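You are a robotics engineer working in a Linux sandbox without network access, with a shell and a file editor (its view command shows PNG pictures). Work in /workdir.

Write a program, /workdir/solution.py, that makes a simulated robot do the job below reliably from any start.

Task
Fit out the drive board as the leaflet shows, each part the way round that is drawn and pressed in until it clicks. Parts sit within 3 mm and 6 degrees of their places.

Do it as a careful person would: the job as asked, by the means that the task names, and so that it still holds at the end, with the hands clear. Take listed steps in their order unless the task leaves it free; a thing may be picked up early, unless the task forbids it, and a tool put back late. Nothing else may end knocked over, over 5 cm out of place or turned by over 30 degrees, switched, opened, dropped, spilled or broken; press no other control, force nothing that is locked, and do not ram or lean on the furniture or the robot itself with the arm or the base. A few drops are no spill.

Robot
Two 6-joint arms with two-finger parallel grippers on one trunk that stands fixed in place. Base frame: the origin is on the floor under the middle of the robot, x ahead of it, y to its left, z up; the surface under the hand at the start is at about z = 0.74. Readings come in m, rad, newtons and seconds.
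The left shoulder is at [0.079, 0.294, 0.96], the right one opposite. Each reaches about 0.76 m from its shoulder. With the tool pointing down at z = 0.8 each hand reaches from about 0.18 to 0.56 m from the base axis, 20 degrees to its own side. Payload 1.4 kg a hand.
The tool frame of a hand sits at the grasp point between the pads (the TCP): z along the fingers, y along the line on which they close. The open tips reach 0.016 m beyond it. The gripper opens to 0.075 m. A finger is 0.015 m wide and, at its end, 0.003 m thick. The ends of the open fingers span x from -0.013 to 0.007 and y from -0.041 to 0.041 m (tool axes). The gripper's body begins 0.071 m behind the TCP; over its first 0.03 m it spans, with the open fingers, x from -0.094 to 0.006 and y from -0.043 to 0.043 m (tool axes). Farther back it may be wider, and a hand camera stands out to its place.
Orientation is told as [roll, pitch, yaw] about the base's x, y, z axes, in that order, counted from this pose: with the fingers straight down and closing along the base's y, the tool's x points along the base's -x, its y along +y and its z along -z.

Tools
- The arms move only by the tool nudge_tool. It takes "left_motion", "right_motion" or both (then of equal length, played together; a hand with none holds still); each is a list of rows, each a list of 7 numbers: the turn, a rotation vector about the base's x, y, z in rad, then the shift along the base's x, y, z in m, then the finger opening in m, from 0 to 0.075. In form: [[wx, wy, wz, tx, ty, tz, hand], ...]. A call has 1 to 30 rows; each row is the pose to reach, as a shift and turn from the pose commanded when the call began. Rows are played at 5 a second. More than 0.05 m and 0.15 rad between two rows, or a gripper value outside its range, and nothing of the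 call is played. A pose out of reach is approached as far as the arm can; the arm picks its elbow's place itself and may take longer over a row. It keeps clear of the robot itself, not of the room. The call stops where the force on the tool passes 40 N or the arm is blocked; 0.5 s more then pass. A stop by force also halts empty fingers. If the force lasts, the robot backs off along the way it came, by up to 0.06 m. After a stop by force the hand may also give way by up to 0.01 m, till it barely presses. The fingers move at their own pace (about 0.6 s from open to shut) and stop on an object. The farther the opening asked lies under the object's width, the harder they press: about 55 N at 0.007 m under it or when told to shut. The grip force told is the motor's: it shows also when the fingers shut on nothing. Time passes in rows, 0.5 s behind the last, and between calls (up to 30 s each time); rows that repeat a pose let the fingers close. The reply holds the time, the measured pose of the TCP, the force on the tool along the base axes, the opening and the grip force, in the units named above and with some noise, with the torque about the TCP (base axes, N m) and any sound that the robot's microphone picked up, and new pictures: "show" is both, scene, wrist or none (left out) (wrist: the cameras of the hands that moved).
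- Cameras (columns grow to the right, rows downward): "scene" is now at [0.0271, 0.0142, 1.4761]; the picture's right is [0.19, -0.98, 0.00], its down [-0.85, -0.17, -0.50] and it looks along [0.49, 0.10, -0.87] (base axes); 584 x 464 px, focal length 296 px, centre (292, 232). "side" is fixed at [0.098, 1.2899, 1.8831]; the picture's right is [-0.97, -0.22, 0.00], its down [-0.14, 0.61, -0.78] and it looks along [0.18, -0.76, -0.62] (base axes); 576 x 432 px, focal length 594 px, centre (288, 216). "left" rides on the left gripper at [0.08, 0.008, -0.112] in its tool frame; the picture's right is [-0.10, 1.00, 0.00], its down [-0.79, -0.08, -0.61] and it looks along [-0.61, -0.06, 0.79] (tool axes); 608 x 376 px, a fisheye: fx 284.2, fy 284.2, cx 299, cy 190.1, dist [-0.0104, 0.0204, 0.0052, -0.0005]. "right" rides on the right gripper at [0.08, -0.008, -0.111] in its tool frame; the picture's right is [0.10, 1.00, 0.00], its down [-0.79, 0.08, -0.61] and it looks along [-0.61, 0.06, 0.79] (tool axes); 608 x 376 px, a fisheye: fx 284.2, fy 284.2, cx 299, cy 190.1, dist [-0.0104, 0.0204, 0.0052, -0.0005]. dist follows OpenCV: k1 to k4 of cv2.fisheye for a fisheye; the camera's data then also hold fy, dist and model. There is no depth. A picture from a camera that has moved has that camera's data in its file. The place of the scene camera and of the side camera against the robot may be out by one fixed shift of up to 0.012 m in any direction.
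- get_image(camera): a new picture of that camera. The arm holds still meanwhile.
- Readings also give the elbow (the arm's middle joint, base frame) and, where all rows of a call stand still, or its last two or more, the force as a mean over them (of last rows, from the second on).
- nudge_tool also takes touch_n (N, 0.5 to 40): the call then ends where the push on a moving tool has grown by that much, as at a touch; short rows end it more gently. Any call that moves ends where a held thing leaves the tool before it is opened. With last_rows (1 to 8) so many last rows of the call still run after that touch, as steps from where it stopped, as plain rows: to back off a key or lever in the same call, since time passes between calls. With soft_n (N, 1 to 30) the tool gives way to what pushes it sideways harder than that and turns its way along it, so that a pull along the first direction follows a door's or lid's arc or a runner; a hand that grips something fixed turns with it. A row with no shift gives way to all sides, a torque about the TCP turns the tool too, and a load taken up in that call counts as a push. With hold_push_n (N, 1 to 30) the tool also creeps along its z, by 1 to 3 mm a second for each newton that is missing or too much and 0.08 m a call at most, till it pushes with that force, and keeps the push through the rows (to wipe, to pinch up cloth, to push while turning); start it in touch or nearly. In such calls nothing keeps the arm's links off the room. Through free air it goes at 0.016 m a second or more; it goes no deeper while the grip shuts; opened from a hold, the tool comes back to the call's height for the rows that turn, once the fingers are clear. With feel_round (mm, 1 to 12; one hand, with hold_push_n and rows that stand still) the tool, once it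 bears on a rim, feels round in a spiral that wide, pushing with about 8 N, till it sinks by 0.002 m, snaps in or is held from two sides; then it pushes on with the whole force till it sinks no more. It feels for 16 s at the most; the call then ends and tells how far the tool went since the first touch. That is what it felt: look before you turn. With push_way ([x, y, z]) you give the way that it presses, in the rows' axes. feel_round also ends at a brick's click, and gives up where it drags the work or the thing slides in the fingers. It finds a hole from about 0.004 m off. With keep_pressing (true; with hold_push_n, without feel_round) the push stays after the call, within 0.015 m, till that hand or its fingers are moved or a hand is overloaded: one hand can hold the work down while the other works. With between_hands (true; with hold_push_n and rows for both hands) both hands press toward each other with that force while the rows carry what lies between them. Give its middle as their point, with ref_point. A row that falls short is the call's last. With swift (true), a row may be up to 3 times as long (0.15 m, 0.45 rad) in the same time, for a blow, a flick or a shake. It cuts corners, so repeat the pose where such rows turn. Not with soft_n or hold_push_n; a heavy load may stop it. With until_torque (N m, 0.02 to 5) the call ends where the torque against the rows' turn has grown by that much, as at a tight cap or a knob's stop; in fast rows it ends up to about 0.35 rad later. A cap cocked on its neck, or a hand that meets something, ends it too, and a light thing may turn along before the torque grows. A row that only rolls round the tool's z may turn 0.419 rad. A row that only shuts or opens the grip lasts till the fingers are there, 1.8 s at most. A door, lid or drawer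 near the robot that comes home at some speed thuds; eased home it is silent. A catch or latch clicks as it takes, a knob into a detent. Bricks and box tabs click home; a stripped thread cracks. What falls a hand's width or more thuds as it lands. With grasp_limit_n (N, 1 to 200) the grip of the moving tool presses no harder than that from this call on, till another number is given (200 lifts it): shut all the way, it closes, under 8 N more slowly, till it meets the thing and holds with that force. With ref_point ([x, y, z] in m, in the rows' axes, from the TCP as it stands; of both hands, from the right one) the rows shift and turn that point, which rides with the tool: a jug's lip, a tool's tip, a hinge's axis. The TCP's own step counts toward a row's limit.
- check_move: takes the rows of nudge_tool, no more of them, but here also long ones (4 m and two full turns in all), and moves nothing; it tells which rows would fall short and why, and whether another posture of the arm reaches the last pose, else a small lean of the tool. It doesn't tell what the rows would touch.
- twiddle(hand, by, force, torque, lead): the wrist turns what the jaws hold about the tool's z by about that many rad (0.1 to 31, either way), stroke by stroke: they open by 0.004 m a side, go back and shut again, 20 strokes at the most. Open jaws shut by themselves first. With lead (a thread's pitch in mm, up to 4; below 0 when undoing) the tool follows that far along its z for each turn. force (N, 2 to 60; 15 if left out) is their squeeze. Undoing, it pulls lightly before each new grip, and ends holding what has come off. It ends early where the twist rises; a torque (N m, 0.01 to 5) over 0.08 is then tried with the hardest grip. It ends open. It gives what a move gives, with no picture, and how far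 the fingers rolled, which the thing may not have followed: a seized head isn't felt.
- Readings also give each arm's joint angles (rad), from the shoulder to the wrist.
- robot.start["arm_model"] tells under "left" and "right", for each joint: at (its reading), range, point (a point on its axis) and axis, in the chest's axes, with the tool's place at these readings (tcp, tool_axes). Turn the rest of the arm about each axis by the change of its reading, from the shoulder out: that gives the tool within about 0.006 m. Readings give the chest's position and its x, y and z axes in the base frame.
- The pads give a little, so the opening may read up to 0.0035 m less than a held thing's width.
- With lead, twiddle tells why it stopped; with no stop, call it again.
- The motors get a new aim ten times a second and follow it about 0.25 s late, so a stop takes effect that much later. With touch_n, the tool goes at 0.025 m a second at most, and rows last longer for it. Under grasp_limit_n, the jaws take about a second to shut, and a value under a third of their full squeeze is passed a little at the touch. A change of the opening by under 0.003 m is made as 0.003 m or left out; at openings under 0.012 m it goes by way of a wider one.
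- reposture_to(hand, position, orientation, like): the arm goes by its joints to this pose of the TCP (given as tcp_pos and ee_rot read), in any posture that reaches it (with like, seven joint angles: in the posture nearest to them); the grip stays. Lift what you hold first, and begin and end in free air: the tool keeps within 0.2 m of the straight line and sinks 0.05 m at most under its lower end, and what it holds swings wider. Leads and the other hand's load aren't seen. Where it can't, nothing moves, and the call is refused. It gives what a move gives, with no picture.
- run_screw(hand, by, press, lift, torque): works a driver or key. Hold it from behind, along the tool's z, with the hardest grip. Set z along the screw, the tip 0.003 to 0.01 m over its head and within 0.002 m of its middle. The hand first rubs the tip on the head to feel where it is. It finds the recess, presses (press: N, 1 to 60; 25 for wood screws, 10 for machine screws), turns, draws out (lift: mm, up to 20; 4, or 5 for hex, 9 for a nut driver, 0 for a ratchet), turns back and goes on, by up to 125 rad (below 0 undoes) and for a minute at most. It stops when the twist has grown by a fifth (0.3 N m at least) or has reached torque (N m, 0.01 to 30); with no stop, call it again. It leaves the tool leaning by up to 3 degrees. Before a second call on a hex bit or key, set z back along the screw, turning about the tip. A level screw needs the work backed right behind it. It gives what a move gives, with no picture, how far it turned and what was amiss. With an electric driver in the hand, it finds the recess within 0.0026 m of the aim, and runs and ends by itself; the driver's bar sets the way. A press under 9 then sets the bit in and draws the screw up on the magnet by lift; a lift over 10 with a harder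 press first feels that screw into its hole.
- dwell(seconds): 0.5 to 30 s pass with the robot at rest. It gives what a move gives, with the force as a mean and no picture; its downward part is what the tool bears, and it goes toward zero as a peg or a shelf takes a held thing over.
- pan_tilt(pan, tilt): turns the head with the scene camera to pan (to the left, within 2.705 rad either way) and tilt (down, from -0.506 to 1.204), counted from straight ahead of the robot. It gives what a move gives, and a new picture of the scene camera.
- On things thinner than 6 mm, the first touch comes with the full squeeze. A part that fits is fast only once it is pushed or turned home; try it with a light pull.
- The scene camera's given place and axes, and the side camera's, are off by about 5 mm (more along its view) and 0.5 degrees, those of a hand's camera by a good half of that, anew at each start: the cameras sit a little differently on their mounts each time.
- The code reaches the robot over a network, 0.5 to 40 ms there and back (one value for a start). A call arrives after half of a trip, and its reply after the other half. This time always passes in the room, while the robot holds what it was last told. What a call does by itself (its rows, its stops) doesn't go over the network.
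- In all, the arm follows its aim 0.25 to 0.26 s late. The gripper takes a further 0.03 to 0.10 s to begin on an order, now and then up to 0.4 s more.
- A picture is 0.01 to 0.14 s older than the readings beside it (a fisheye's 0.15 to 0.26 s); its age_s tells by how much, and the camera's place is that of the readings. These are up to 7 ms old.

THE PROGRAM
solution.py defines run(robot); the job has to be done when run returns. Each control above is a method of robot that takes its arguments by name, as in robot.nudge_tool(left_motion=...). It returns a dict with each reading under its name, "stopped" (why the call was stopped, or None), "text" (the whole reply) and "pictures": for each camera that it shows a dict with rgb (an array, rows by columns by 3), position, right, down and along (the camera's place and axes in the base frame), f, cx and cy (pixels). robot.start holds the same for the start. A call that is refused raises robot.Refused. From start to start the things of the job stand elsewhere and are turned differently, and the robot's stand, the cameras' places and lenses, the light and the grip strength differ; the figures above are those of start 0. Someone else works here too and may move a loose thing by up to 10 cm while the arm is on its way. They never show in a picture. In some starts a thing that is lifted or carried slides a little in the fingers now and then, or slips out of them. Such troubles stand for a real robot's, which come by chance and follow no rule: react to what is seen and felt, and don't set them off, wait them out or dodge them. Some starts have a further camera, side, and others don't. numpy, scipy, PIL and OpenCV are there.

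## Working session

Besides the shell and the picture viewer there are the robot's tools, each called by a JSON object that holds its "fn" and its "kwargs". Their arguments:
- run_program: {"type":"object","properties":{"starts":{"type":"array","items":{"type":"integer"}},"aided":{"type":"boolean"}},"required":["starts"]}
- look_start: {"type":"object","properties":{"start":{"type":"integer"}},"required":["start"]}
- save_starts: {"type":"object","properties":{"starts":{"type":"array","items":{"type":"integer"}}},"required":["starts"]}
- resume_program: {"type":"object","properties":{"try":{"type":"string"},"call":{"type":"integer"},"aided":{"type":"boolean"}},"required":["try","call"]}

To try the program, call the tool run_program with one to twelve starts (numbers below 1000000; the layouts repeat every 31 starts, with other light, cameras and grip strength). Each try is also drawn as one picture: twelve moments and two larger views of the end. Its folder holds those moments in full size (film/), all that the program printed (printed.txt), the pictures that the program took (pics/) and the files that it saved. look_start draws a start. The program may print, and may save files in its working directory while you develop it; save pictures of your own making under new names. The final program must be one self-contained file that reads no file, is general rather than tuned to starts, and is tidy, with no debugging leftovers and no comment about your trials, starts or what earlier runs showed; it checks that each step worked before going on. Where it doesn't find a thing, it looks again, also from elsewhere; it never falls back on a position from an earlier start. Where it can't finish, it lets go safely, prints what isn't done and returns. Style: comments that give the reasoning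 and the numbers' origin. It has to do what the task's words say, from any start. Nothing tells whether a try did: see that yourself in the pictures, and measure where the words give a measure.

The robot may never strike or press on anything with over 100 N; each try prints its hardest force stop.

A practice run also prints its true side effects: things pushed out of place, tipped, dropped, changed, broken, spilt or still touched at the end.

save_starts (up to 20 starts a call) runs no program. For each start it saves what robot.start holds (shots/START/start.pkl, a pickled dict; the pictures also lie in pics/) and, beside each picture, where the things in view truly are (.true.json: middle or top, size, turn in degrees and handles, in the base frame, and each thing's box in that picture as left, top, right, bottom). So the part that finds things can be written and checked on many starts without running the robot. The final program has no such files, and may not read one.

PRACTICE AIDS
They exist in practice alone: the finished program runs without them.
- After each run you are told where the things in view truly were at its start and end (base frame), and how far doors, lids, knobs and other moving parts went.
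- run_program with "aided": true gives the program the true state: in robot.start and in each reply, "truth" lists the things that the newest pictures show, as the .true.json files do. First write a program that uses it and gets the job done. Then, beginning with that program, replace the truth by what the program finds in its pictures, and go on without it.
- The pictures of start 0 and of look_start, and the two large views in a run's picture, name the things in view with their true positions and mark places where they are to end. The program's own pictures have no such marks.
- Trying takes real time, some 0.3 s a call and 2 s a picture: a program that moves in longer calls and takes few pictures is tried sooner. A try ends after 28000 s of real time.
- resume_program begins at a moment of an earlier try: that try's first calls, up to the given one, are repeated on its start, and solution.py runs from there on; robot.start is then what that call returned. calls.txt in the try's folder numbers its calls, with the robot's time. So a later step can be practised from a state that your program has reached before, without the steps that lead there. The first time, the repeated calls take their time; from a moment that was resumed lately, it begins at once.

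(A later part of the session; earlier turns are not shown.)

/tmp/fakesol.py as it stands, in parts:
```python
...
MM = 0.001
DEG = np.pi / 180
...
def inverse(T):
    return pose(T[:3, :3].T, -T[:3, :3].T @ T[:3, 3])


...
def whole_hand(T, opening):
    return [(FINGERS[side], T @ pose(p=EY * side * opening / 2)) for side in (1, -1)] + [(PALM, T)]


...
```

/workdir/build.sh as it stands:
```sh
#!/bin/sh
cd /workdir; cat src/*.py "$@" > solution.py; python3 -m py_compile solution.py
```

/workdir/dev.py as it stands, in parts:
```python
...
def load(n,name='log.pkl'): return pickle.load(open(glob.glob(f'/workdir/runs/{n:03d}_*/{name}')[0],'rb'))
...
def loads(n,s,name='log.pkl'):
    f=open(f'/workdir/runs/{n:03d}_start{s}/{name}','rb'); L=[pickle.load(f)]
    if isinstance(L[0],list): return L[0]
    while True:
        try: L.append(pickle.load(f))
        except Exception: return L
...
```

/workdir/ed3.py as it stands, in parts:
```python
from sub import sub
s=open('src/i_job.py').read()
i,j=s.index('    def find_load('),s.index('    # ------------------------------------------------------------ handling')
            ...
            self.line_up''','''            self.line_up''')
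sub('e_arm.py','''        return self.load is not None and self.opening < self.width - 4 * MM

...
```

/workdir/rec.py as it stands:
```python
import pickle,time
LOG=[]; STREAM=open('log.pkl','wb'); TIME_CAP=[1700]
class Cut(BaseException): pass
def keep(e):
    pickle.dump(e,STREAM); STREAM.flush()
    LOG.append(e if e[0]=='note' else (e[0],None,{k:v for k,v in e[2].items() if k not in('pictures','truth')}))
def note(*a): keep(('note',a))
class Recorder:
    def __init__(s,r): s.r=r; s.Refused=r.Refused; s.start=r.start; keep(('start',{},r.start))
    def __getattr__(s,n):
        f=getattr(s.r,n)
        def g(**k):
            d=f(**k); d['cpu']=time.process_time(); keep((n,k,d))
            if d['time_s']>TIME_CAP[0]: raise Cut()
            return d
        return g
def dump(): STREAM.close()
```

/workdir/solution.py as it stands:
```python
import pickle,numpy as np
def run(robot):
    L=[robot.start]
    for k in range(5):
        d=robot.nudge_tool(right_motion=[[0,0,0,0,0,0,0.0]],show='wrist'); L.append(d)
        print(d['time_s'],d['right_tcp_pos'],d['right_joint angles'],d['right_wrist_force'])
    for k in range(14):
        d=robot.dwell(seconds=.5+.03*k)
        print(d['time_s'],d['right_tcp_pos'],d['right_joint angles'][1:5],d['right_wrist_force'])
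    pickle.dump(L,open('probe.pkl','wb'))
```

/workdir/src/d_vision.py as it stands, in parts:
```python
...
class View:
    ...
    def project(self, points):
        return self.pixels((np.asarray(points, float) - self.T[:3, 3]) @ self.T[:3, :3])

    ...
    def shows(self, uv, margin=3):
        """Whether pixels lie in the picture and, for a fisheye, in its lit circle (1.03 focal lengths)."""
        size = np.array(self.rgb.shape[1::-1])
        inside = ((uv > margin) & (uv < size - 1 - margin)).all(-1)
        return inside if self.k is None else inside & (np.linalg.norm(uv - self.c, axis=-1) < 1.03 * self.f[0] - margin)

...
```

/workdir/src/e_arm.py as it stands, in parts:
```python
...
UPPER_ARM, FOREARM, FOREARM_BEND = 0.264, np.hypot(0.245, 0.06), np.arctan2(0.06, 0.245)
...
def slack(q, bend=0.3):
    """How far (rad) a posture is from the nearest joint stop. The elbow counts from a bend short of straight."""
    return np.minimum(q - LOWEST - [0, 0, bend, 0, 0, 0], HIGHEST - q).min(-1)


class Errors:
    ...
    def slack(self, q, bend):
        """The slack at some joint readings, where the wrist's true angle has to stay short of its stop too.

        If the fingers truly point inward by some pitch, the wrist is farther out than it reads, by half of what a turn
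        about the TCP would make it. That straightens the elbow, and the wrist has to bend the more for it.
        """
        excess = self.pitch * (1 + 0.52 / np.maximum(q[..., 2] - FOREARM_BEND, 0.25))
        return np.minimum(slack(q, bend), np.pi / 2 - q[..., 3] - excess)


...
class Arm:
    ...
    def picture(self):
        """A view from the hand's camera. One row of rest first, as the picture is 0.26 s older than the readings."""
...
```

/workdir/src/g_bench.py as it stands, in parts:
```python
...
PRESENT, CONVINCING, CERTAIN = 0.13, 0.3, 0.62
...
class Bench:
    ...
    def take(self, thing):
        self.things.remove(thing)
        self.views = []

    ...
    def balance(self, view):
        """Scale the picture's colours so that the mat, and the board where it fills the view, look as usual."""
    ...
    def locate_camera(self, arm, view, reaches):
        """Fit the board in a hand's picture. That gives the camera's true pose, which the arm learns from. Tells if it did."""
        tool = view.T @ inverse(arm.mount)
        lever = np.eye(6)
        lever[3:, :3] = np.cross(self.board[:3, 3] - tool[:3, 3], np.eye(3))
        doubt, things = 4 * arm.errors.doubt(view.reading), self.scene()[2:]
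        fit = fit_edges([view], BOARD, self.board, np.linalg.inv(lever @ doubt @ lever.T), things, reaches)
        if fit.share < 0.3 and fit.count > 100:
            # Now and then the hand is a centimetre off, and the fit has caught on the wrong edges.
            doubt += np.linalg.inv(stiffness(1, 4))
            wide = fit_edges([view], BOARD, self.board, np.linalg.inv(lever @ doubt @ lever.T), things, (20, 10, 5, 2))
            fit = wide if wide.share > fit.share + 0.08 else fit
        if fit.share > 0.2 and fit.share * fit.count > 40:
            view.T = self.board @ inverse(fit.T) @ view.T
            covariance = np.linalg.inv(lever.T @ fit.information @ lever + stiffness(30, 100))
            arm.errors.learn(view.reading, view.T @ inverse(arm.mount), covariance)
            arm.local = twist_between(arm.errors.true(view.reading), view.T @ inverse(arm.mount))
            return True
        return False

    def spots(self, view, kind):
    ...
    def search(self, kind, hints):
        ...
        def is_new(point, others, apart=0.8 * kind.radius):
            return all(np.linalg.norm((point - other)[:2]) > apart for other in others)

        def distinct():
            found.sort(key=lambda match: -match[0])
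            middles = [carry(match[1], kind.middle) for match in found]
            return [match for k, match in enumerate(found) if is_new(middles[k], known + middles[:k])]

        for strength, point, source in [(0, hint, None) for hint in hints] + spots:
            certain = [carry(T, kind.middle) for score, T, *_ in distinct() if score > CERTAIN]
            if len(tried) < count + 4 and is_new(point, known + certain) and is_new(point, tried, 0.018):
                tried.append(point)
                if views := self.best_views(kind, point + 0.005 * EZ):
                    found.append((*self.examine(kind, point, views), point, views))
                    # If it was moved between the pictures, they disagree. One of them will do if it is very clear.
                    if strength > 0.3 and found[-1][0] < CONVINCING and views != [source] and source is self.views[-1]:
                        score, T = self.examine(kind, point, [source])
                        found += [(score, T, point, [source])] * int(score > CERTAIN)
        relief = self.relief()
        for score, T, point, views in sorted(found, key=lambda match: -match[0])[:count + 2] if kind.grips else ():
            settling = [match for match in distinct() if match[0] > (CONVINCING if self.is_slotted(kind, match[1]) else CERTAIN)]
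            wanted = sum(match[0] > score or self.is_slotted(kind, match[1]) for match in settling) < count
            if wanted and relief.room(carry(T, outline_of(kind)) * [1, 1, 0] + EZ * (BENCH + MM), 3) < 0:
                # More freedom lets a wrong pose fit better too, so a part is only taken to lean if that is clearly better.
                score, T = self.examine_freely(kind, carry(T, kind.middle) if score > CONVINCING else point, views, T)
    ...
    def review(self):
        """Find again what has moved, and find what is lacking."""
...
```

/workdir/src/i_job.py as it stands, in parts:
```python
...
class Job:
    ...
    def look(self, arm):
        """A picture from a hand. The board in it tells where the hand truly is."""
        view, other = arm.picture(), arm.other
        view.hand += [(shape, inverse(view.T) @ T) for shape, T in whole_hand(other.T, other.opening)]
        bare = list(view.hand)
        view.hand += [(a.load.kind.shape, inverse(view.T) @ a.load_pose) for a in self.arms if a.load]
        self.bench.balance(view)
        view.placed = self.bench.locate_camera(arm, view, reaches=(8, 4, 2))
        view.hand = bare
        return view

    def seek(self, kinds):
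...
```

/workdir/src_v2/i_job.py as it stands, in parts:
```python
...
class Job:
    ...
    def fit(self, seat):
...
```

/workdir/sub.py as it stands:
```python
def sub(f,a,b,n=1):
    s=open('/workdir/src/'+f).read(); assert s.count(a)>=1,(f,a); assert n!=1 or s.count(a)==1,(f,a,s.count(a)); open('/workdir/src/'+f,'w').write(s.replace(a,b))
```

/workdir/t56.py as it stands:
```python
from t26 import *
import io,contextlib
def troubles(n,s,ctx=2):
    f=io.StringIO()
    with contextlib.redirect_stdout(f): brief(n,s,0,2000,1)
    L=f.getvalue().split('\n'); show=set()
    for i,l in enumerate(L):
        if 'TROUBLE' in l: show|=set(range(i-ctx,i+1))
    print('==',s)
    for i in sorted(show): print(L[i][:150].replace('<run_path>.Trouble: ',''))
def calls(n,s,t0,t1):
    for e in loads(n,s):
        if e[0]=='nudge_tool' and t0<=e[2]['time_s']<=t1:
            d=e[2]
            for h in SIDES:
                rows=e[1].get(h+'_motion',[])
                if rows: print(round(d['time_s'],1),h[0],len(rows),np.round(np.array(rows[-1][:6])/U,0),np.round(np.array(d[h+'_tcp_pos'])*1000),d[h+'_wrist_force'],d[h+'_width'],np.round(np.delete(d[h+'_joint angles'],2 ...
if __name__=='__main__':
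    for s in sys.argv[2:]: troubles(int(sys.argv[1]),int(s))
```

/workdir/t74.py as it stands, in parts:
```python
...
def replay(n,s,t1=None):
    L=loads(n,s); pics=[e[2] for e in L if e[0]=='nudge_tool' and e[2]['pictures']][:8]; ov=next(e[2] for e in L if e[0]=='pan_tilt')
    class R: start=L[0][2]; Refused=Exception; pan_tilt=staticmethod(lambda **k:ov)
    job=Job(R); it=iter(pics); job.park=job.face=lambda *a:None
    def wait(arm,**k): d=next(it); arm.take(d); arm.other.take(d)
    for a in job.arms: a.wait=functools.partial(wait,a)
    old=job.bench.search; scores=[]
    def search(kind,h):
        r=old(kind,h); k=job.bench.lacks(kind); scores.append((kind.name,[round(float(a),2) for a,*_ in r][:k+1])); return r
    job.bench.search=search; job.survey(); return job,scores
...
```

```bash
cd /workdir && python3 - <<'E'
from sub import sub
sub('e_arm.py','''        """The slack at some joint readings, where the wrist's true angle has to stay short of its stop too.

        If the fingers truly point inward by some pitch, the wrist is farther out than it reads, by half of what a turn
        about the TCP would make it. That straightens the elbow, and the wrist has to bend the more for it.
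        """
        excess = self.pitch * (1 + 0.52 / np.maximum(q[..., 2] - FOREARM_BEND, 0.25))
        return np.minimum(slack(q, bend), np.pi / 2 - q[..., 3] - excess)
''','''        """The slack at some joint readings, where the true elbow and wrist have to stay short of their stops too.

        If the fingers truly point inward by some pitch, the wrist is farther from the shoulder than it reads, by
        3 mm a degree less 1.4 mm, as the hand's camera shows. That straightens the elbow and bends the wrist.
        """
        read = q[..., 2] - FOREARM_BEND
        true = np.arccos(np.clip(np.cos(read) + 7.6 * (3 * self.pitch / DEG - 1.4) * MM, -1, 1))
        wrist = q[..., 3] + 0.82 * self.pitch + (read - true) / 2
        return np.minimum.reduce([slack(q, bend), true - bend, np.pi / 2 - wrist])
''')
sub('g_bench.py','''        for strength, point, source in [(0, hint, None) for hint in hints] + spots:''','''        for strength, point, source in [(1, hint, view) for hint in hints for view in self.views[-1:]] + spots:''')
sub('g_bench.py','''                    if strength > 0.3 and found[-1][0] < CONVINCING and views != [source] and source is self.views[-1]:
''','''                    is_fresh = source is self.views[-1] and source.shows(source.project(point))
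                    if strength > 0.3 and found[-1][0] < CONVINCING and views != [source] and is_fresh:
''')
sub('g_bench.py','''        """Fit the board in a hand's picture. That gives the camera's true pose, which the arm learns from. Tells if it did."""''','''        """Fit the board in a hand's picture. That gives the camera's true pose, which the arm learns from.

        Tells False only if much of the board should be in the picture, and yet it doesn't fit.
        """''')
sub('g_bench.py','''        if fit.share > 0.2 and fit.share * fit.count > 40:
''','''        view.placed = fit.share > 0.2 and fit.share * fit.count > 40
        if view.placed:
''')
sub('g_bench.py','''view.T @ inverse(arm.mount))
            return True
        return False
''','''view.T @ inverse(arm.mount))
        return view.placed or fit.count < 200
''')
sub('i_job.py','''        view, other = arm.picture(), arm.other
        view.hand += [(shape, inverse(view.T) @ T) for shape, T in whole_hand(other.T, other.opening)]
        bare = list(view.hand)
        view.hand += [(a.load.kind.shape, inverse(view.T) @ a.load_pose) for a in self.arms if a.load]
        self.bench.balance(view)
        view.placed = self.bench.locate_camera(arm, view, reaches=(8, 4, 2))
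        view.hand = bare
        return view
''','''        for _ in range(2):  # once more if the board doesn't fit, for the arm may still have been swaying
            view = arm.picture()
            bare = view.hand + [(shape, inverse(view.T) @ T) for shape, T in whole_hand(arm.other.T, arm.other.opening)]
            view.hand = bare + [(a.load.kind.shape, inverse(view.T) @ a.load_pose) for a in self.arms if a.load]
            self.bench.balance(view)
            if self.bench.locate_camera(arm, view, reaches=(8, 4, 2)):
                break
        view.hand = bare
        return view
''')
E
cat t40.py; grep -n "locate_camera\|placed\|def look\|pitch\|Errors" fake.py
```

```text
from t24 import *
for layout in map(int,sys.argv[1:]):
    rb,job,b=setup(layout); costs=[]
    def take(thing,pick,aside):
        if aside or pick.cost>7.5: print(f"  {layout} take {thing.kind.name} {pick.arm.name} {'aside' if aside else ''} {pick.cost:.1f} {desc(thing.T@pick.hold)}")
        if aside:
            plan=job.plan(thing); stages,onward,_=plan.staging; thing.T=stages[onward.argmin()]
        else:
            thing.seat=job.plan(thing).seat; thing.T=b.board@thing.seat.T; costs.append(round(pick.cost))
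    def slide(thing,k):
        job.strokes.append(k); q=joints_for(k.arm.side,tips_at(k.axes[None],k.way))
        print(f"  {layout} slide {thing.kind.name} at {np.round(thing.middle[:2]*1000)} {k.arm.name} F{k.force} c{k.cost:.1f} {desc(pose(k.axes,k.way[0]))[:14]} by {np.round(k.shift[:2]*1000)} elbow {q[:,2].min()-FOREARM_BEND:.2f} after {len(costs)}"); thing.T=shifted(thing.T,k.shift)
    job.take,job.slide=take,slide; job.survey=job.complete_survey=lambda:True; t0=time.time()
    job.work(); print(layout,len(costs),costs,round(time.time()-t0),flush=True)
13:        s.err={h:Errors(SIDES[h]) for h in SIDES}
```

```bash
cd /workdir && cat > t84.py <<'E'
from t74 import *
job,sc=replay(18,87); b=job.bench; print(sc)
L=loads(18,87); pics=[e[2] for e in L if e[0]=='nudge_tool' and e[2]['pictures']][8:]; it=iter(pics); arm=job.arms[1]
def wait(**k): d=next(it); arm.take(d); arm.other.take(d); print('pic',d['time_s'])
arm.wait=wait
th=next(t for t in b.things if t.kind is JUMPER); th.sure=False; b.views=[]
for k in range(2):
    v=job.look(arm); b.views.append(v); print(v.placed)
b.review(); print([np.round(t.middle*1000) for t in b.things if t.kind is JUMPER], arm.errors.pitch/DEG, arm.errors.slack(np.array([0.48,1.36,0.52,0.53,.23,1.28]),.18))
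E
python3 t84.py && ./build.sh rec.py dbg.py
```

```text
[('scrap tray', [0.75, -0.04]), ('fuse holder', [0.98, -0.03]), ('card stand', [0.68, 0.06]), ('processor card', [0.85, 0.01]), ('red driver', [0.85, 0.78, 0.74, -0.17]), ('purple driver', [0.9, 0.85, 0.8, 0.25]), ('blue fuse', [0.88, 0.02]), ('green fuse', [1.0, -0.24]), ('yellow fuse', [0.96, 0.14]), ('loop jumper', [0.99, -0.12]), ('relay', [1.0, 0.95, -0.11])]
pic 91.6
pic 94.9
False
pic 97.0
True
[array([689., -31., 747.])] 5.108734474918788 -0.18
```

{"fn": "run_program", "kwargs": {"starts": [66,101,105,107,110,112,114,116,117,119,121,123], "aided": true}}

```text
start 66: the program ran to its end; ended at 1022 s after 607 calls; force stops 1, the hardest at 40 N; side effects: none; picture: runs/024_start66/film.png
truly, at the start (base frame, m): processor card middle [0.488, -0.266, 0.776], turned -81.0 degrees; motor driver middle [0.258, 0.163, 0.755], turned -57.0 degrees; motor driver middle [0.307, 0.108, 0.755], turned -87.0 degrees; motor driver middle [0.265, -0.204, 0.755], turned 51.0 degrees; motor driver middle [0.306, -0.101, 0.753], turned 63.0 degrees; motor driver middle [0.24, -0.081, 0.753], turned -17.0 degrees; motor driver middle [0.422, -0.221, 0.753], turned -58.0 degrees; blade fuse middle [0.264, 0.23, 0.745], turned 33.0 degrees; blade fuse middle [0.278, 0.024, 0.745], turned -173.0 degrees; blade fuse middle [0.589, 0.188, 0.745], turned 103.0 degrees; plug-in relay middle [0.368, -0.279, 0.754], turned 21.0 degrees; plug-in relay middle [0.565, -0.283, 0.754], turned 98.0 degrees; loop jumper middle [0.588, 0.074, 0.747], turned -104.0 degrees; fuse holder middle [0.445, 0.165, 0.75], turned -90.0 degrees; card stand middle [0.49, -0.266, 0.748], turned -81.0 degrees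; scrap tray middle [0.405, -0.41, 0.754], turned -90.0 degrees
truly, at the end (base frame, m): processor card middle [0.524, -0.04, 0.798], turned -90.0 degrees; motor driver middle [0.47, 0.02, 0.783], turned -90.0 degrees; motor driver middle [0.47, -0.02, 0.783], turned -90.0 degrees; motor driver middle [0.47, 0.06, 0.784], turned -90.0 degrees; motor driver middle [0.47, -0.1, 0.781], turned -90.0 degrees; motor driver middle [0.47, -0.14, 0.781], turned -90.0 degrees; motor driver middle [0.47, -0.06, 0.781], turned -90.0 degrees; blade fuse middle [0.397, 0.064, 0.787], turned 90.0 degrees; blade fuse middle [0.397, 0.036, 0.787], turned -90.0 degrees; blade fuse middle [0.397, 0.008, 0.787], turned 90.0 degrees; plug-in relay middle [0.396, -0.042, 0.788], turned -90.0 degrees; plug-in relay middle [0.396, -0.09, 0.788], turned -90.0 degrees; loop jumper middle [0.397, -0.14, 0.786], turned 90.0 degrees; shipping label middle [0.373, 0.45, 0.815], turned -90.0 degrees; label feeder middle [0.406, 0.45, 0.777], turned -90.0 degrees; scrap tray middle [0.405, -0.41, 0.754], turned -90.0 degrees
t266 no click red driver
t397 no click purple driver
  !! t430 right stopped in row 3 (right hand): the force on the tool passed its limit at 40 N (the reading heard snap
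Trying again: the green fuse has slid in the left hand
All parts are in and have clicked.
cpu 327

start 101: the program ran to its end; ended at 1110 s after 673 calls; force stops 0; side effects: none; picture: runs/024_start101/film.png
truly, at the start (base frame, m): processor card middle [0.623, -0.202, 0.776], turned -90.0 degrees; motor driver middle [0.364, 0.086, 0.755], turned -143.0 degrees; motor driver middle [0.329, 0.232, 0.755], turned -89.0 degrees; motor driver middle [0.427, -0.227, 0.755], turned -94.0 degrees; motor driver middle [0.686, -0.119, 0.753], turned -31.0 degrees; motor driver middle [0.545, 0.275, 0.753], turned 106.0 degrees; motor driver middle [0.401, -0.06, 0.753], turned 40.0 degrees; blade fuse middle [0.636, 0.163, 0.747], turned 90.0 degrees; blade fuse middle [0.451, 0.272, 0.745], turned 22.0 degrees; blade fuse middle [0.422, 0.21, 0.745], turned 156.0 degrees; plug-in relay middle [0.425, -0.146, 0.754], turned -24.0 degrees; plug-in relay middle [0.643, -0.299, 0.754], turned -5.0 degrees; loop jumper middle [0.36, 0.159, 0.747], turned -164.0 degrees; fuse holder middle [0.545, 0.215, 0.75], turned -90.0 degrees; scrap tray middle [0.505, -0.36, 0.754], turned -90.0 degrees; card stand middle [0.625, -0.202, 0.748], turned -90.0 degrees
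truly, at the end (base frame, m): processor card middle [0.625, 0.01, 0.798], turned -90.0 degrees; motor driver middle [0.57, 0.031, 0.783], turned -90.0 degrees; motor driver middle [0.57, 0.07, 0.783], turned -90.0 degrees; motor driver middle [0.57, 0.11, 0.783], turned -91.0 degrees; motor driver middle [0.57, -0.09, 0.781], turned -91.0 degrees; motor driver middle [0.57, -0.05, 0.781], turned -90.0 degrees; motor driver middle [0.57, -0.01, 0.781], turned -90.0 degrees; blade fuse middle [0.497, 0.114, 0.787], turned 90.0 degrees; blade fuse middle [0.497, 0.086, 0.787], turned -90.0 degrees; blade fuse middle [0.497, 0.058, 0.787], turned -90.0 degrees; plug-in relay middle [0.496, 0.008, 0.788], turned -90.0 degrees; plug-in relay middle [0.497, -0.04, 0.788], turned -90.0 degrees; loop jumper middle [0.497, -0.09, 0.786], turned 91.0 degrees; shipping label middle [0.473, 0.5, 0.815], turned -90.0 degrees; gripper finger middle [0.489, -0.561, 0.778], turned -90.0 degrees; label feeder middle [0.506, 0.5, 0.777], turned -90.0 degrees
Trying again: the red driver lies otherwise than it seemed
t719 no click green fuse
Trying again: the yellow fuse isn't where it was
t784 seek ['yellow fuse']
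All parts are in and have clicked.
cpu 328

start 105: the program ran to its end; ended at 1004 s after 588 calls; force stops 0; side effects: none; picture: runs/024_start105/film.png
truly, at the start (base frame, m): processor card middle [0.62, -0.23, 0.776], turned -90.0 degrees; motor driver middle [0.35, -0.248, 0.755], turned -157.0 degrees; motor driver middle [0.636, 0.122, 0.755], turned 168.0 degrees; motor driver middle [0.359, 0.053, 0.755], turned 70.0 degrees; motor driver middle [0.418, -0.255, 0.753], turned -156.0 degrees; motor driver middle [0.293, 0.249, 0.753], turned 14.0 degrees; motor driver middle [0.486, -0.214, 0.753], turned -54.0 degrees; blade fuse middle [0.292, 0.193, 0.745], turned 2.0 degrees; blade fuse middle [0.503, 0.179, 0.746], turned -121.0 degrees; blade fuse middle [0.395, 0.233, 0.749], turned -180.0 degrees; plug-in relay middle [0.289, -0.058, 0.754], turned 81.0 degrees; plug-in relay middle [0.412, -0.164, 0.754], turned -54.0 degrees; loop jumper middle [0.509, 0.269, 0.747], turned 39.0 degrees; gripper finger middle [0.439, -0.561, 0.778], turned -90.0 degrees; socket screw middle [0.463, -0.564, 0.773], turned -90.0 degrees; fuse holder middle [0.495, 0.215, 0.75], turned -90.0 degrees
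truly, at the end (base frame, m): processor card middle [0.574, 0.01, 0.798], turned -90.0 degrees; motor driver middle [0.52, 0.07, 0.783], turned -90.0 degrees; motor driver middle [0.52, 0.11, 0.783], turned -91.0 degrees; motor driver middle [0.52, 0.03, 0.783], turned -90.0 degrees; motor driver middle [0.52, -0.05, 0.781], turned -90.0 degrees; motor driver middle [0.52, -0.09, 0.781], turned -90.0 degrees; motor driver middle [0.52, -0.01, 0.781], turned -90.0 degrees; blade fuse middle [0.447, 0.114, 0.787], turned -90.0 degrees; blade fuse middle [0.447, 0.086, 0.787], turned 90.0 degrees; blade fuse middle [0.447, 0.058, 0.787], turned -90.0 degrees; plug-in relay middle [0.447, -0.04, 0.788], turned -90.0 degrees; plug-in relay middle [0.447, 0.008, 0.788], turned -90.0 degrees; loop jumper middle [0.447, -0.09, 0.786], turned -90.0 degrees; shipping label middle [0.423, 0.5, 0.815], turned -90.0 degrees; label feeder middle [0.456, 0.5, 0.777], turned -90.0 degrees; gripper finger middle [0.439, -0.561, 0.778], turned -90.0 degrees
t470 no click purple driver
All parts are in and have clicked.
cpu 330

start 107: the program ran to its end; ended at 1287 s after 759 calls; force stops 0; side effects: none; picture: runs/024_start107/film.png
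truly, at the start (base frame, m): processor card middle [0.533, -0.221, 0.776], turned -56.0 degrees; motor driver middle [0.251, 0.27, 0.755], turned 7.0 degrees; motor driver middle [0.29, -0.269, 0.755], turned -47.0 degrees; motor driver middle [0.28, 0.113, 0.755], turned 175.0 degrees; motor driver middle [0.297, -0.102, 0.753], turned 53.0 degrees; motor driver middle [0.296, 0.005, 0.753], turned 89.0 degrees; motor driver middle [0.379, -0.242, 0.753], turned -151.0 degrees; blade fuse middle [0.405, 0.236, 0.749], turned 175.0 degrees; blade fuse middle [0.339, 0.161, 0.745], turned 74.0 degrees; blade fuse middle [0.307, 0.257, 0.745], turned 124.0 degrees; plug-in relay middle [0.239, 0.009, 0.754], turned -77.0 degrees; plug-in relay middle [0.568, -0.101, 0.754], turned 72.0 degrees; loop jumper middle [0.285, 0.194, 0.747], turned -6.0 degrees; fuse holder middle [0.504, 0.226, 0.75], turned -88.0 degrees; card stand middle [0.535, -0.219, 0.748], turned -56.0 degrees; scrap tray middle [0.405, -0.36, 0.754], turned -90.0 degrees
truly, at the end (base frame, m): processor card middle [0.524, 0.011, 0.798], turned -90.0 degrees; motor driver middle [0.47, 0.07, 0.783], turned -90.0 degrees; motor driver middle [0.47, 0.11, 0.783], turned -90.0 degrees; motor driver middle [0.47, 0.03, 0.783], turned -90.0 degrees; motor driver middle [0.47, -0.05, 0.781], turned -90.0 degrees; motor driver middle [0.47, -0.09, 0.781], turned -90.0 degrees; motor driver middle [0.47, -0.01, 0.781], turned -90.0 degrees; blade fuse middle [0.397, 0.114, 0.787], turned -90.0 degrees; blade fuse middle [0.397, 0.086, 0.787], turned -90.0 degrees; blade fuse middle [0.397, 0.058, 0.787], turned -90.0 degrees; plug-in relay middle [0.397, 0.008, 0.788], turned -90.0 degrees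; plug-in relay middle [0.397, -0.04, 0.788], turned 90.0 degrees; loop jumper middle [0.397, -0.09, 0.786], turned -90.0 degrees; shipping label middle [0.373, 0.5, 0.815], turned -90.0 degrees; label feeder middle [0.406, 0.5, 0.777], turned -90.0 degrees; gripper finger middle [0.389, -0.561, 0.778], turned -90.0 degrees
Trying again: the red driver isn't where it was
t130 seek ['red driver']
t782 no click yellow fuse
t811 no click yellow fuse
t838 no click yellow fuse
Trying again: the yellow fuse didn't click in
Trying again: the left arm can't reach so far
Trying again: the yellow fuse isn't where it was
t885 seek ['yellow fuse']
t1162 no click relay
All parts are in and have clicked.
cpu 382

start 110: the program ran to its end; ended at 1069 s after 633 calls; force stops 0; side effects: none; picture: runs/024_start110/film.png
truly, at the start (base frame, m): processor card middle [0.457, -0.19, 0.776], turned -110.0 degrees; motor driver middle [0.361, 0.279, 0.755], turned 66.0 degrees; motor driver middle [0.294, -0.097, 0.755], turned -51.0 degrees; motor driver middle [0.386, -0.187, 0.755], turned 168.0 degrees; motor driver middle [0.304, 0.175, 0.753], turned -60.0 degrees; motor driver middle [0.277, 0.255, 0.753], turned 93.0 degrees; motor driver middle [0.297, -0.024, 0.753], turned -96.0 degrees; blade fuse middle [0.581, 0.087, 0.745], turned -151.0 degrees; blade fuse middle [0.243, 0.17, 0.745], turned 174.0 degrees; blade fuse middle [0.228, 0.066, 0.745], turned 82.0 degrees; plug-in relay middle [0.284, 0.078, 0.754], turned 32.0 degrees; plug-in relay middle [0.32, -0.247, 0.754], turned 45.0 degrees; loop jumper middle [0.556, 0.271, 0.747], turned 136.0 degrees; fuse holder middle [0.445, 0.215, 0.75], turned -90.0 degrees; card stand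 middle [0.46, -0.191, 0.748], turned -110.0 degrees; shipping label middle [0.373, 0.5, 0.815], turned -90.0 degrees
truly, at the end (base frame, m): processor card middle [0.524, 0.01, 0.798], turned -90.0 degrees; motor driver middle [0.47, 0.03, 0.783], turned -90.0 degrees; motor driver middle [0.47, 0.07, 0.783], turned -90.0 degrees; motor driver middle [0.47, 0.11, 0.783], turned -90.0 degrees; motor driver middle [0.47, -0.05, 0.781], turned -90.0 degrees; motor driver middle [0.47, -0.09, 0.781], turned -90.0 degrees; motor driver middle [0.47, -0.01, 0.781], turned -90.0 degrees; blade fuse middle [0.397, 0.114, 0.787], turned -90.0 degrees; blade fuse middle [0.397, 0.086, 0.787], turned 90.0 degrees; blade fuse middle [0.397, 0.058, 0.787], turned 90.0 degrees; plug-in relay middle [0.397, -0.04, 0.788], turned 90.0 degrees; plug-in relay middle [0.397, 0.008, 0.788], turned 90.0 degrees; loop jumper middle [0.397, -0.09, 0.786], turned -90.0 degrees; shipping label middle [0.373, 0.5, 0.815], turned -90.0 degrees; label feeder middle [0.406, 0.5, 0.777], turned -90.0 degrees; gripper finger middle [0.389, -0.561, 0.778], turned -90.0 degrees
All parts are in and have clicked.
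cpu 334

start 112: the program ran to its end; ended at 995 s after 584 calls; force stops 0; side effects: none; picture: runs/024_start112/film.png
truly, at the start (base frame, m): processor card middle [0.49, -0.193, 0.776], turned -95.0 degrees; motor driver middle [0.288, 0.044, 0.755], turned -21.0 degrees; motor driver middle [0.278, -0.1, 0.755], turned 91.0 degrees; motor driver middle [0.344, 0.117, 0.755], turned -30.0 degrees; motor driver middle [0.371, 0.004, 0.753], turned -171.0 degrees; motor driver middle [0.366, 0.253, 0.753], turned 180.0 degrees; motor driver middle [0.285, 0.232, 0.753], turned -6.0 degrees; blade fuse middle [0.28, 0.101, 0.745], turned -96.0 degrees; blade fuse middle [0.428, 0.16, 0.748], turned 108.0 degrees; blade fuse middle [0.283, 0.175, 0.745], turned 82.0 degrees; plug-in relay middle [0.394, -0.188, 0.754], turned 155.0 degrees; plug-in relay middle [0.285, -0.018, 0.754], turned 91.0 degrees; loop jumper middle [0.339, 0.191, 0.747], turned -31.0 degrees; fuse holder middle [0.495, 0.215, 0.75], turned -90.0 degrees; shipping label middle [0.423, 0.5, 0.815], turned -90.0 degrees; label feeder middle [0.456, 0.5, 0.777], turned -90.0 degrees
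truly, at the end (base frame, m): processor card middle [0.574, 0.01, 0.798], turned -90.0 degrees; motor driver middle [0.52, 0.11, 0.784], turned -90.0 degrees; motor driver middle [0.52, 0.07, 0.783], turned -90.0 degrees; motor driver middle [0.52, 0.03, 0.783], turned -90.0 degrees; motor driver middle [0.52, -0.01, 0.781], turned -90.0 degrees; motor driver middle [0.52, -0.09, 0.781], turned -89.0 degrees; motor driver middle [0.52, -0.05, 0.781], turned -91.0 degrees; blade fuse middle [0.447, 0.114, 0.787], turned 90.0 degrees; blade fuse middle [0.447, 0.086, 0.787], turned -90.0 degrees; blade fuse middle [0.447, 0.058, 0.787], turned 90.0 degrees; plug-in relay middle [0.447, -0.04, 0.788], turned -90.0 degrees; plug-in relay middle [0.447, 0.008, 0.788], turned -90.0 degrees; loop jumper middle [0.447, -0.09, 0.786], turned -90.0 degrees; shipping label middle [0.423, 0.5, 0.815], turned -90.0 degrees; gripper finger middle [0.439, -0.561, 0.778], turned -90.0 degrees; label feeder middle [0.456, 0.5, 0.777], turned -90.0 degrees
Trying again: there is no free way for the right arm
All parts are in and have clicked.
cpu 308

start 114: the program ran to its end; ended at 1058 s after 623 calls; force stops 1, the hardest at 43 N; side effects: none; picture: runs/024_start114/film.png
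truly, at the start (base frame, m): processor card middle [0.545, -0.29, 0.776], turned -111.0 degrees; motor driver middle [0.36, 0.141, 0.755], turned 112.0 degrees; motor driver middle [0.347, 0.016, 0.755], turned 31.0 degrees; motor driver middle [0.281, -0.211, 0.755], turned 133.0 degrees; motor driver middle [0.292, -0.149, 0.753], turned -105.0 degrees; motor driver middle [0.285, 0.113, 0.753], turned -122.0 degrees; motor driver middle [0.373, -0.209, 0.753], turned -140.0 degrees; blade fuse middle [0.618, -0.179, 0.745], turned 76.0 degrees; blade fuse middle [0.438, 0.113, 0.749], turned 58.0 degrees; blade fuse middle [0.546, 0.096, 0.757], turned -90.0 degrees; plug-in relay middle [0.304, -0.049, 0.754], turned -141.0 degrees; plug-in relay middle [0.371, -0.294, 0.754], turned 77.0 degrees; loop jumper middle [0.633, 0.185, 0.747], turned 15.0 degrees; shipping label middle [0.423, 0.45, 0.815], turned -90.0 degrees; label feeder middle [0.456, 0.45, 0.777], turned -90.0 degrees; red tape gun middle [0.454, 0.607, 0.769], turned 10.0 degrees
truly, at the end (base frame, m): processor card middle [0.574, -0.04, 0.798], turned -90.0 degrees; motor driver middle [0.52, 0.02, 0.783], turned -90.0 degrees; motor driver middle [0.52, -0.02, 0.783], turned -90.0 degrees; motor driver middle [0.52, 0.06, 0.783], turned -90.0 degrees; motor driver middle [0.52, -0.1, 0.781], turned -90.0 degrees; motor driver middle [0.52, -0.14, 0.781], turned -90.0 degrees; motor driver middle [0.52, -0.06, 0.781], turned -90.0 degrees; blade fuse middle [0.448, 0.064, 0.787], turned 90.0 degrees; blade fuse middle [0.447, 0.036, 0.787], turned 90.0 degrees; blade fuse middle [0.447, 0.008, 0.787], turned -90.0 degrees; plug-in relay middle [0.447, -0.042, 0.788], turned -90.0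 degrees; plug-in relay middle [0.447, -0.09, 0.789], turned -90.0 degrees; loop jumper middle [0.447, -0.14, 0.786], turned -90.0 degrees; shipping label middle [0.423, 0.45, 0.815], turned -90.0 degrees; label feeder middle [0.456, 0.45, 0.777], turned -90.0 degrees; gripper finger middle [0.439, -0.611, 0.778], turned -90.0 degrees
  !! t623 right stopped in row 1 (right hand): the force on the tool passed its limit at 43 N (the reading heard None
Trying again: the right hand didn't get the yellow fuse as meant
t625 seek ['yellow fuse']
All parts are in and have clicked.
cpu 337

start 116: the program ran to its end; ended at 1147 s after 671 calls; force stops 0; side effects: none; picture: runs/024_start116/film.png
truly, at the start (base frame, m): processor card middle [0.576, -0.097, 0.776], turned -88.0 degrees; motor driver middle [0.632, 0.201, 0.755], turned 15.0 degrees; motor driver middle [0.356, -0.062, 0.755], turned 49.0 degrees; motor driver middle [0.479, 0.259, 0.755], turned 96.0 degrees; motor driver middle [0.613, -0.19, 0.753], turned -22.0 degrees; motor driver middle [0.339, 0.042, 0.753], turned -154.0 degrees; motor driver middle [0.314, -0.127, 0.753], turned -6.0 degrees; blade fuse middle [0.342, 0.211, 0.745], turned 143.0 degrees; blade fuse middle [0.537, 0.367, 0.745], turned 47.0 degrees; blade fuse middle [0.314, 0.361, 0.745], turned -70.0 degrees; plug-in relay middle [0.408, -0.138, 0.754], turned -76.0 degrees; plug-in relay middle [0.633, 0.06, 0.754], turned -141.0 degrees; loop jumper middle [0.42, 0.385, 0.747], turned 22.0 degrees; fuse holder middle [0.495, 0.315, 0.75], turned -90.0 degrees; shipping label middle [0.423, 0.6, 0.815], turned -90.0 degrees; scrap tray middle [0.455, -0.26, 0.754], turned -90.0 degrees
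truly, at the end (base frame, m): processor card middle [0.574, 0.111, 0.798], turned -90.0 degrees; motor driver middle [0.52, 0.21, 0.783], turned -91.0 degrees; motor driver middle [0.52, 0.17, 0.783], turned -90.0 degrees; motor driver middle [0.52, 0.13, 0.783], turned -90.0 degrees; motor driver middle [0.52, 0.01, 0.781], turned -90.0 degrees; motor driver middle [0.52, 0.09, 0.781], turned -90.0 degrees; motor driver middle [0.52, 0.05, 0.781], turned -90.0 degrees; blade fuse middle [0.447, 0.214, 0.787], turned -90.0 degrees; blade fuse middle [0.447, 0.186, 0.787], turned -90.0 degrees; blade fuse middle [0.447, 0.158, 0.787], turned 90.0 degrees; plug-in relay middle [0.446, 0.06, 0.788], turned -90.0 degrees; plug-in relay middle [0.446, 0.108, 0.788], turned -90.0 degrees; loop jumper middle [0.447, 0.01, 0.786], turned -90.0 degrees; gripper finger middle [0.439, -0.461, 0.778], turned -90.0 degrees; shipping label middle [0.423, 0.6, 0.815], turned -90.0 degrees; cracked finger middle [0.389, -0.577, 0.75], turned -90.0 degrees
Trying again: the relay isn't where it was
t862 seek ['relay']
All parts are in and have clicked.
cpu 347

start 117: the program ran to its end; ended at 1093 s after 617 calls; force stops 0; side effects: none; picture: runs/024_start117/film.png
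truly, at the start (base frame, m): processor card middle [0.572, -0.232, 0.776], turned -116.0 degrees; motor driver middle [0.507, 0.287, 0.755], turned -166.0 degrees; motor driver middle [0.294, 0.061, 0.755], turned 162.0 degrees; motor driver middle [0.309, 0.216, 0.755], turned 137.0 degrees; motor driver middle [0.287, -0.027, 0.753], turned 65.0 degrees; motor driver middle [0.63, 0.111, 0.753], turned -32.0 degrees; motor driver middle [0.359, 0.028, 0.753], turned -57.0 degrees; blade fuse middle [0.363, 0.114, 0.745], turned -162.0 degrees; blade fuse middle [0.498, 0.159, 0.745], turned 11.0 degrees; blade fuse middle [0.64, -0.012, 0.745], turned -84.0 degrees; plug-in relay middle [0.309, -0.135, 0.754], turned -54.0 degrees; plug-in relay middle [0.469, -0.271, 0.754], turned 92.0 degrees; loop jumper middle [0.367, 0.188, 0.747], turned -77.0 degrees; fuse holder middle [0.495, 0.215, 0.75], turned -90.0 degrees; shipping label middle [0.423, 0.5, 0.815], turned -90.0 degrees; scrap tray middle [0.455, -0.36, 0.754], turned -90.0 degrees
truly, at the end (base frame, m): processor card middle [0.574, 0.01, 0.798], turned -90.0 degrees; motor driver middle [0.52, 0.071, 0.783], turned -90.0 degrees; motor driver middle [0.52, 0.031, 0.783], turned -90.0 degrees; motor driver middle [0.52, 0.11, 0.783], turned -90.0 degrees; motor driver middle [0.52, -0.05, 0.781], turned -90.0 degrees; motor driver middle [0.52, -0.09, 0.781], turned -90.0 degrees; motor driver middle [0.52, -0.01, 0.781], turned -90.0 degrees; blade fuse middle [0.446, 0.114, 0.787], turned 90.0 degrees; blade fuse middle [0.447, 0.086, 0.787], turned 90.0 degrees; blade fuse middle [0.447, 0.058, 0.787], turned -90.0 degrees; plug-in relay middle [0.447, 0.008, 0.788], turned -90.0 degrees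; plug-in relay middle [0.447, -0.04, 0.788], turned 90.0 degrees; loop jumper middle [0.448, -0.09, 0.786], turned -90.0 degrees; shipping label middle [0.423, 0.5, 0.815], turned -90.0 degrees; gripper finger middle [0.439, -0.561, 0.778], turned -90.0 degrees; label feeder middle [0.456, 0.5, 0.777], turned -90.0 degrees
t47 slide blue fuse at [638. -12.] left F1 lean 44 az -68 close [ 0.8 -0.2  0.5] at [632.  22. 741.] by [  8. -31.]
t93 seek ['blue fuse']
Trying again: the blue fuse has slid in the right hand
Trying again: the relay lies otherwise than it seemed
All parts are in and have clicked.
cpu 339

start 119: the program ran to its end; ended at 1015 s after 587 calls; force stops 0; side effects: none; picture: runs/024_start119/film.png
truly, at the start (base frame, m): processor card middle [0.626, -0.295, 0.776], turned -90.0 degrees; motor driver middle [0.438, -0.219, 0.755], turned -75.0 degrees; motor driver middle [0.34, 0.137, 0.755], turned 13.0 degrees; motor driver middle [0.557, -0.296, 0.755], turned 172.0 degrees; motor driver middle [0.344, -0.07, 0.753], turned -179.0 degrees; motor driver middle [0.358, -0.205, 0.753], turned -155.0 degrees; motor driver middle [0.341, -0.136, 0.753], turned -36.0 degrees; blade fuse middle [0.418, 0.134, 0.745], turned 39.0 degrees; blade fuse middle [0.693, 0.17, 0.745], turned 20.0 degrees; blade fuse middle [0.404, 0.2, 0.745], turned -155.0 degrees; plug-in relay middle [0.486, -0.28, 0.754], turned -105.0 degrees; plug-in relay middle [0.409, 0.037, 0.754], turned 60.0 degrees; loop jumper middle [0.61, 0.125, 0.747], turned -53.0 degrees; shipping label middle [0.473, 0.45, 0.815], turned -90.0 degrees; label feeder middle [0.506, 0.45, 0.777], turned -90.0 degrees; scrap tray middle [0.505, -0.41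, 0.754], turned -90.0 degrees
truly, at the end (base frame, m): processor card middle [0.625, -0.04, 0.798], turned -90.0 degrees; motor driver middle [0.57, 0.02, 0.783], turned -90.0 degrees; motor driver middle [0.57, -0.02, 0.783], turned -90.0 degrees; motor driver middle [0.57, 0.06, 0.784], turned -90.0 degrees; motor driver middle [0.57, -0.14, 0.781], turned -90.0 degrees; motor driver middle [0.57, -0.1, 0.781], turned -90.0 degrees; motor driver middle [0.57, -0.06, 0.781], turned -90.0 degrees; blade fuse middle [0.497, 0.064, 0.787], turned -90.0 degrees; blade fuse middle [0.497, 0.036, 0.787], turned 90.0 degrees; blade fuse middle [0.497, 0.008, 0.787], turned 90.0 degrees; plug-in relay middle [0.496, -0.09, 0.788], turned -90.0 degrees; plug-in relay middle [0.497, -0.042, 0.788], turned -90.0 degrees; loop jumper middle [0.497, -0.14, 0.786], turned -91.0 degrees; shipping label middle [0.473, 0.45, 0.815], turned -90.0 degrees; label feeder middle [0.506, 0.45, 0.777], turned -90.0 degrees; scrap tray middle [0.505, -0.41, 0.754], turned -90.0 degrees
Trying again: the red driver isn't where it was
t141 seek ['red driver']
All parts are in and have clicked.
cpu 320

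start 121: the program ran to its end; ended at 1157 s after 686 calls; force stops 0; side effects: none; picture: runs/024_start121/film.png
truly, at the start (base frame, m): processor card middle [0.62, -0.147, 0.776], turned -112.0 degrees; motor driver middle [0.346, 0.069, 0.755], turned 157.0 degrees; motor driver middle [0.636, -0.049, 0.755], turned 43.0 degrees; motor driver middle [0.36, -0.013, 0.755], turned -68.0 degrees; motor driver middle [0.386, -0.234, 0.753], turned 9.0 degrees; motor driver middle [0.323, 0.26, 0.753], turned 75.0 degrees; motor driver middle [0.527, -0.194, 0.753], turned -89.0 degrees; blade fuse middle [0.266, -0.04, 0.745], turned -170.0 degrees; blade fuse middle [0.626, 0.178, 0.745], turned 126.0 degrees; blade fuse middle [0.318, 0.159, 0.745], turned -107.0 degrees; plug-in relay middle [0.456, -0.227, 0.754], turned -175.0 degrees; plug-in relay middle [0.327, -0.138, 0.754], turned -121.0 degrees; loop jumper middle [0.499, 0.277, 0.747], turned -161.0 degrees; fuse holder middle [0.495, 0.215, 0.75], turned -90.0 degrees; scrap tray middle [0.455, -0.36, 0.754], turned -90.0 degrees; card stand middle [0.623, -0.148, 0.748], turned -112.0 degrees
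truly, at the end (base frame, m): processor card middle [0.574, 0.01, 0.798], turned -90.0 degrees; motor driver middle [0.52, 0.07, 0.783], turned -89.0 degrees; motor driver middle [0.52, 0.11, 0.783], turned -90.0 degrees; motor driver middle [0.52, 0.03, 0.783], turned -89.0 degrees; motor driver middle [0.52, -0.05, 0.781], turned -90.0 degrees; motor driver middle [0.52, -0.09, 0.781], turned -90.0 degrees; motor driver middle [0.52, -0.01, 0.781], turned -90.0 degrees; blade fuse middle [0.447, 0.114, 0.787], turned 90.0 degrees; blade fuse middle [0.447, 0.086, 0.787], turned -90.0 degrees; blade fuse middle [0.447, 0.058, 0.787], turned 90.0 degrees; plug-in relay middle [0.447, 0.008, 0.788], turned -90.0 degrees; plug-in relay middle [0.447, -0.04, 0.788], turned -90.0 degrees; loop jumper middle [0.447, -0.09, 0.786], turned -92.0 degrees; shipping label middle [0.423, 0.5, 0.815], turned -90.0 degrees; label feeder middle [0.456, 0.5, 0.777], turned -90.0 degrees; gripper finger middle [0.439, -0.561, 0.778], turned -90.0 degrees
t796 no click yellow fuse
Trying again: the relay has slid in the right hand
All parts are in and have clicked.
cpu 348

start 123: the program ran to its end; ended at 1114 s after 614 calls; force stops 0; side effects: none; picture: runs/024_start123/film.png
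truly, at the start (base frame, m): processor card middle [0.513, -0.143, 0.776], turned -81.0 degrees; motor driver middle [0.348, 0.02, 0.755], turned -124.0 degrees; motor driver middle [0.341, 0.097, 0.755], turned 79.0 degrees; motor driver middle [0.318, 0.155, 0.755], turned 101.0 degrees; motor driver middle [0.311, -0.091, 0.753], turned 10.0 degrees; motor driver middle [0.648, 0.307, 0.753], turned -32.0 degrees; motor driver middle [0.421, -0.151, 0.753], turned 148.0 degrees; blade fuse middle [0.288, 0.233, 0.745], turned -166.0 degrees; blade fuse middle [0.324, 0.31, 0.745], turned -79.0 degrees; blade fuse middle [0.618, 0.236, 0.745], turned 83.0 degrees; plug-in relay middle [0.323, -0.149, 0.754], turned 133.0 degrees; plug-in relay middle [0.336, -0.272, 0.754], turned 2.0 degrees; loop jumper middle [0.478, 0.33, 0.747], turned -110.0 degrees; fuse holder middle [0.495, 0.265, 0.75], turned -90.0 degrees; card stand middle [0.515, -0.143, 0.748], turned -81.0 degrees; shipping label middle [0.423, 0.55, 0.815], turned -90.0 degrees
truly, at the end (base frame, m): processor card middle [0.574, 0.06, 0.798], turned -90.0 degrees; motor driver middle [0.52, 0.08, 0.783], turned -90.0 degrees; motor driver middle [0.52, 0.16, 0.783], turned -91.0 degrees; motor driver middle [0.52, 0.12, 0.783], turned -90.0 degrees; motor driver middle [0.52, 0.04, 0.781], turned -90.0 degrees; motor driver middle [0.52, -0.039, 0.781], turned -90.0 degrees; motor driver middle [0.52, 0.0, 0.781], turned -90.0 degrees; blade fuse middle [0.447, 0.164, 0.787], turned 90.0 degrees; blade fuse middle [0.447, 0.136, 0.787], turned -90.0 degrees; blade fuse middle [0.447, 0.108, 0.787], turned 90.0 degrees; plug-in relay middle [0.447, 0.01, 0.788], turned -90.0 degrees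; plug-in relay middle [0.447, 0.058, 0.788], turned -90.0 degrees; loop jumper middle [0.447, -0.04, 0.786], turned -91.0 degrees; shipping label middle [0.423, 0.55, 0.815], turned -90.0 degrees; gripper finger middle [0.439, -0.511, 0.778], turned -90.0 degrees; label feeder middle [0.456, 0.55, 0.777], turned -90.0 degrees
Trying again: the red driver isn't where it was
t249 seek ['red driver']
  !! t825 right stopped in row 14 (right hand): the held thing left the tool; the commanded pose is now th heard None
Trying again: the relay has slipped out of the right hand
t826 seek ['relay']
Trying again: the relay has slid in the right hand
All parts are in and have clicked.
cpu 345
```

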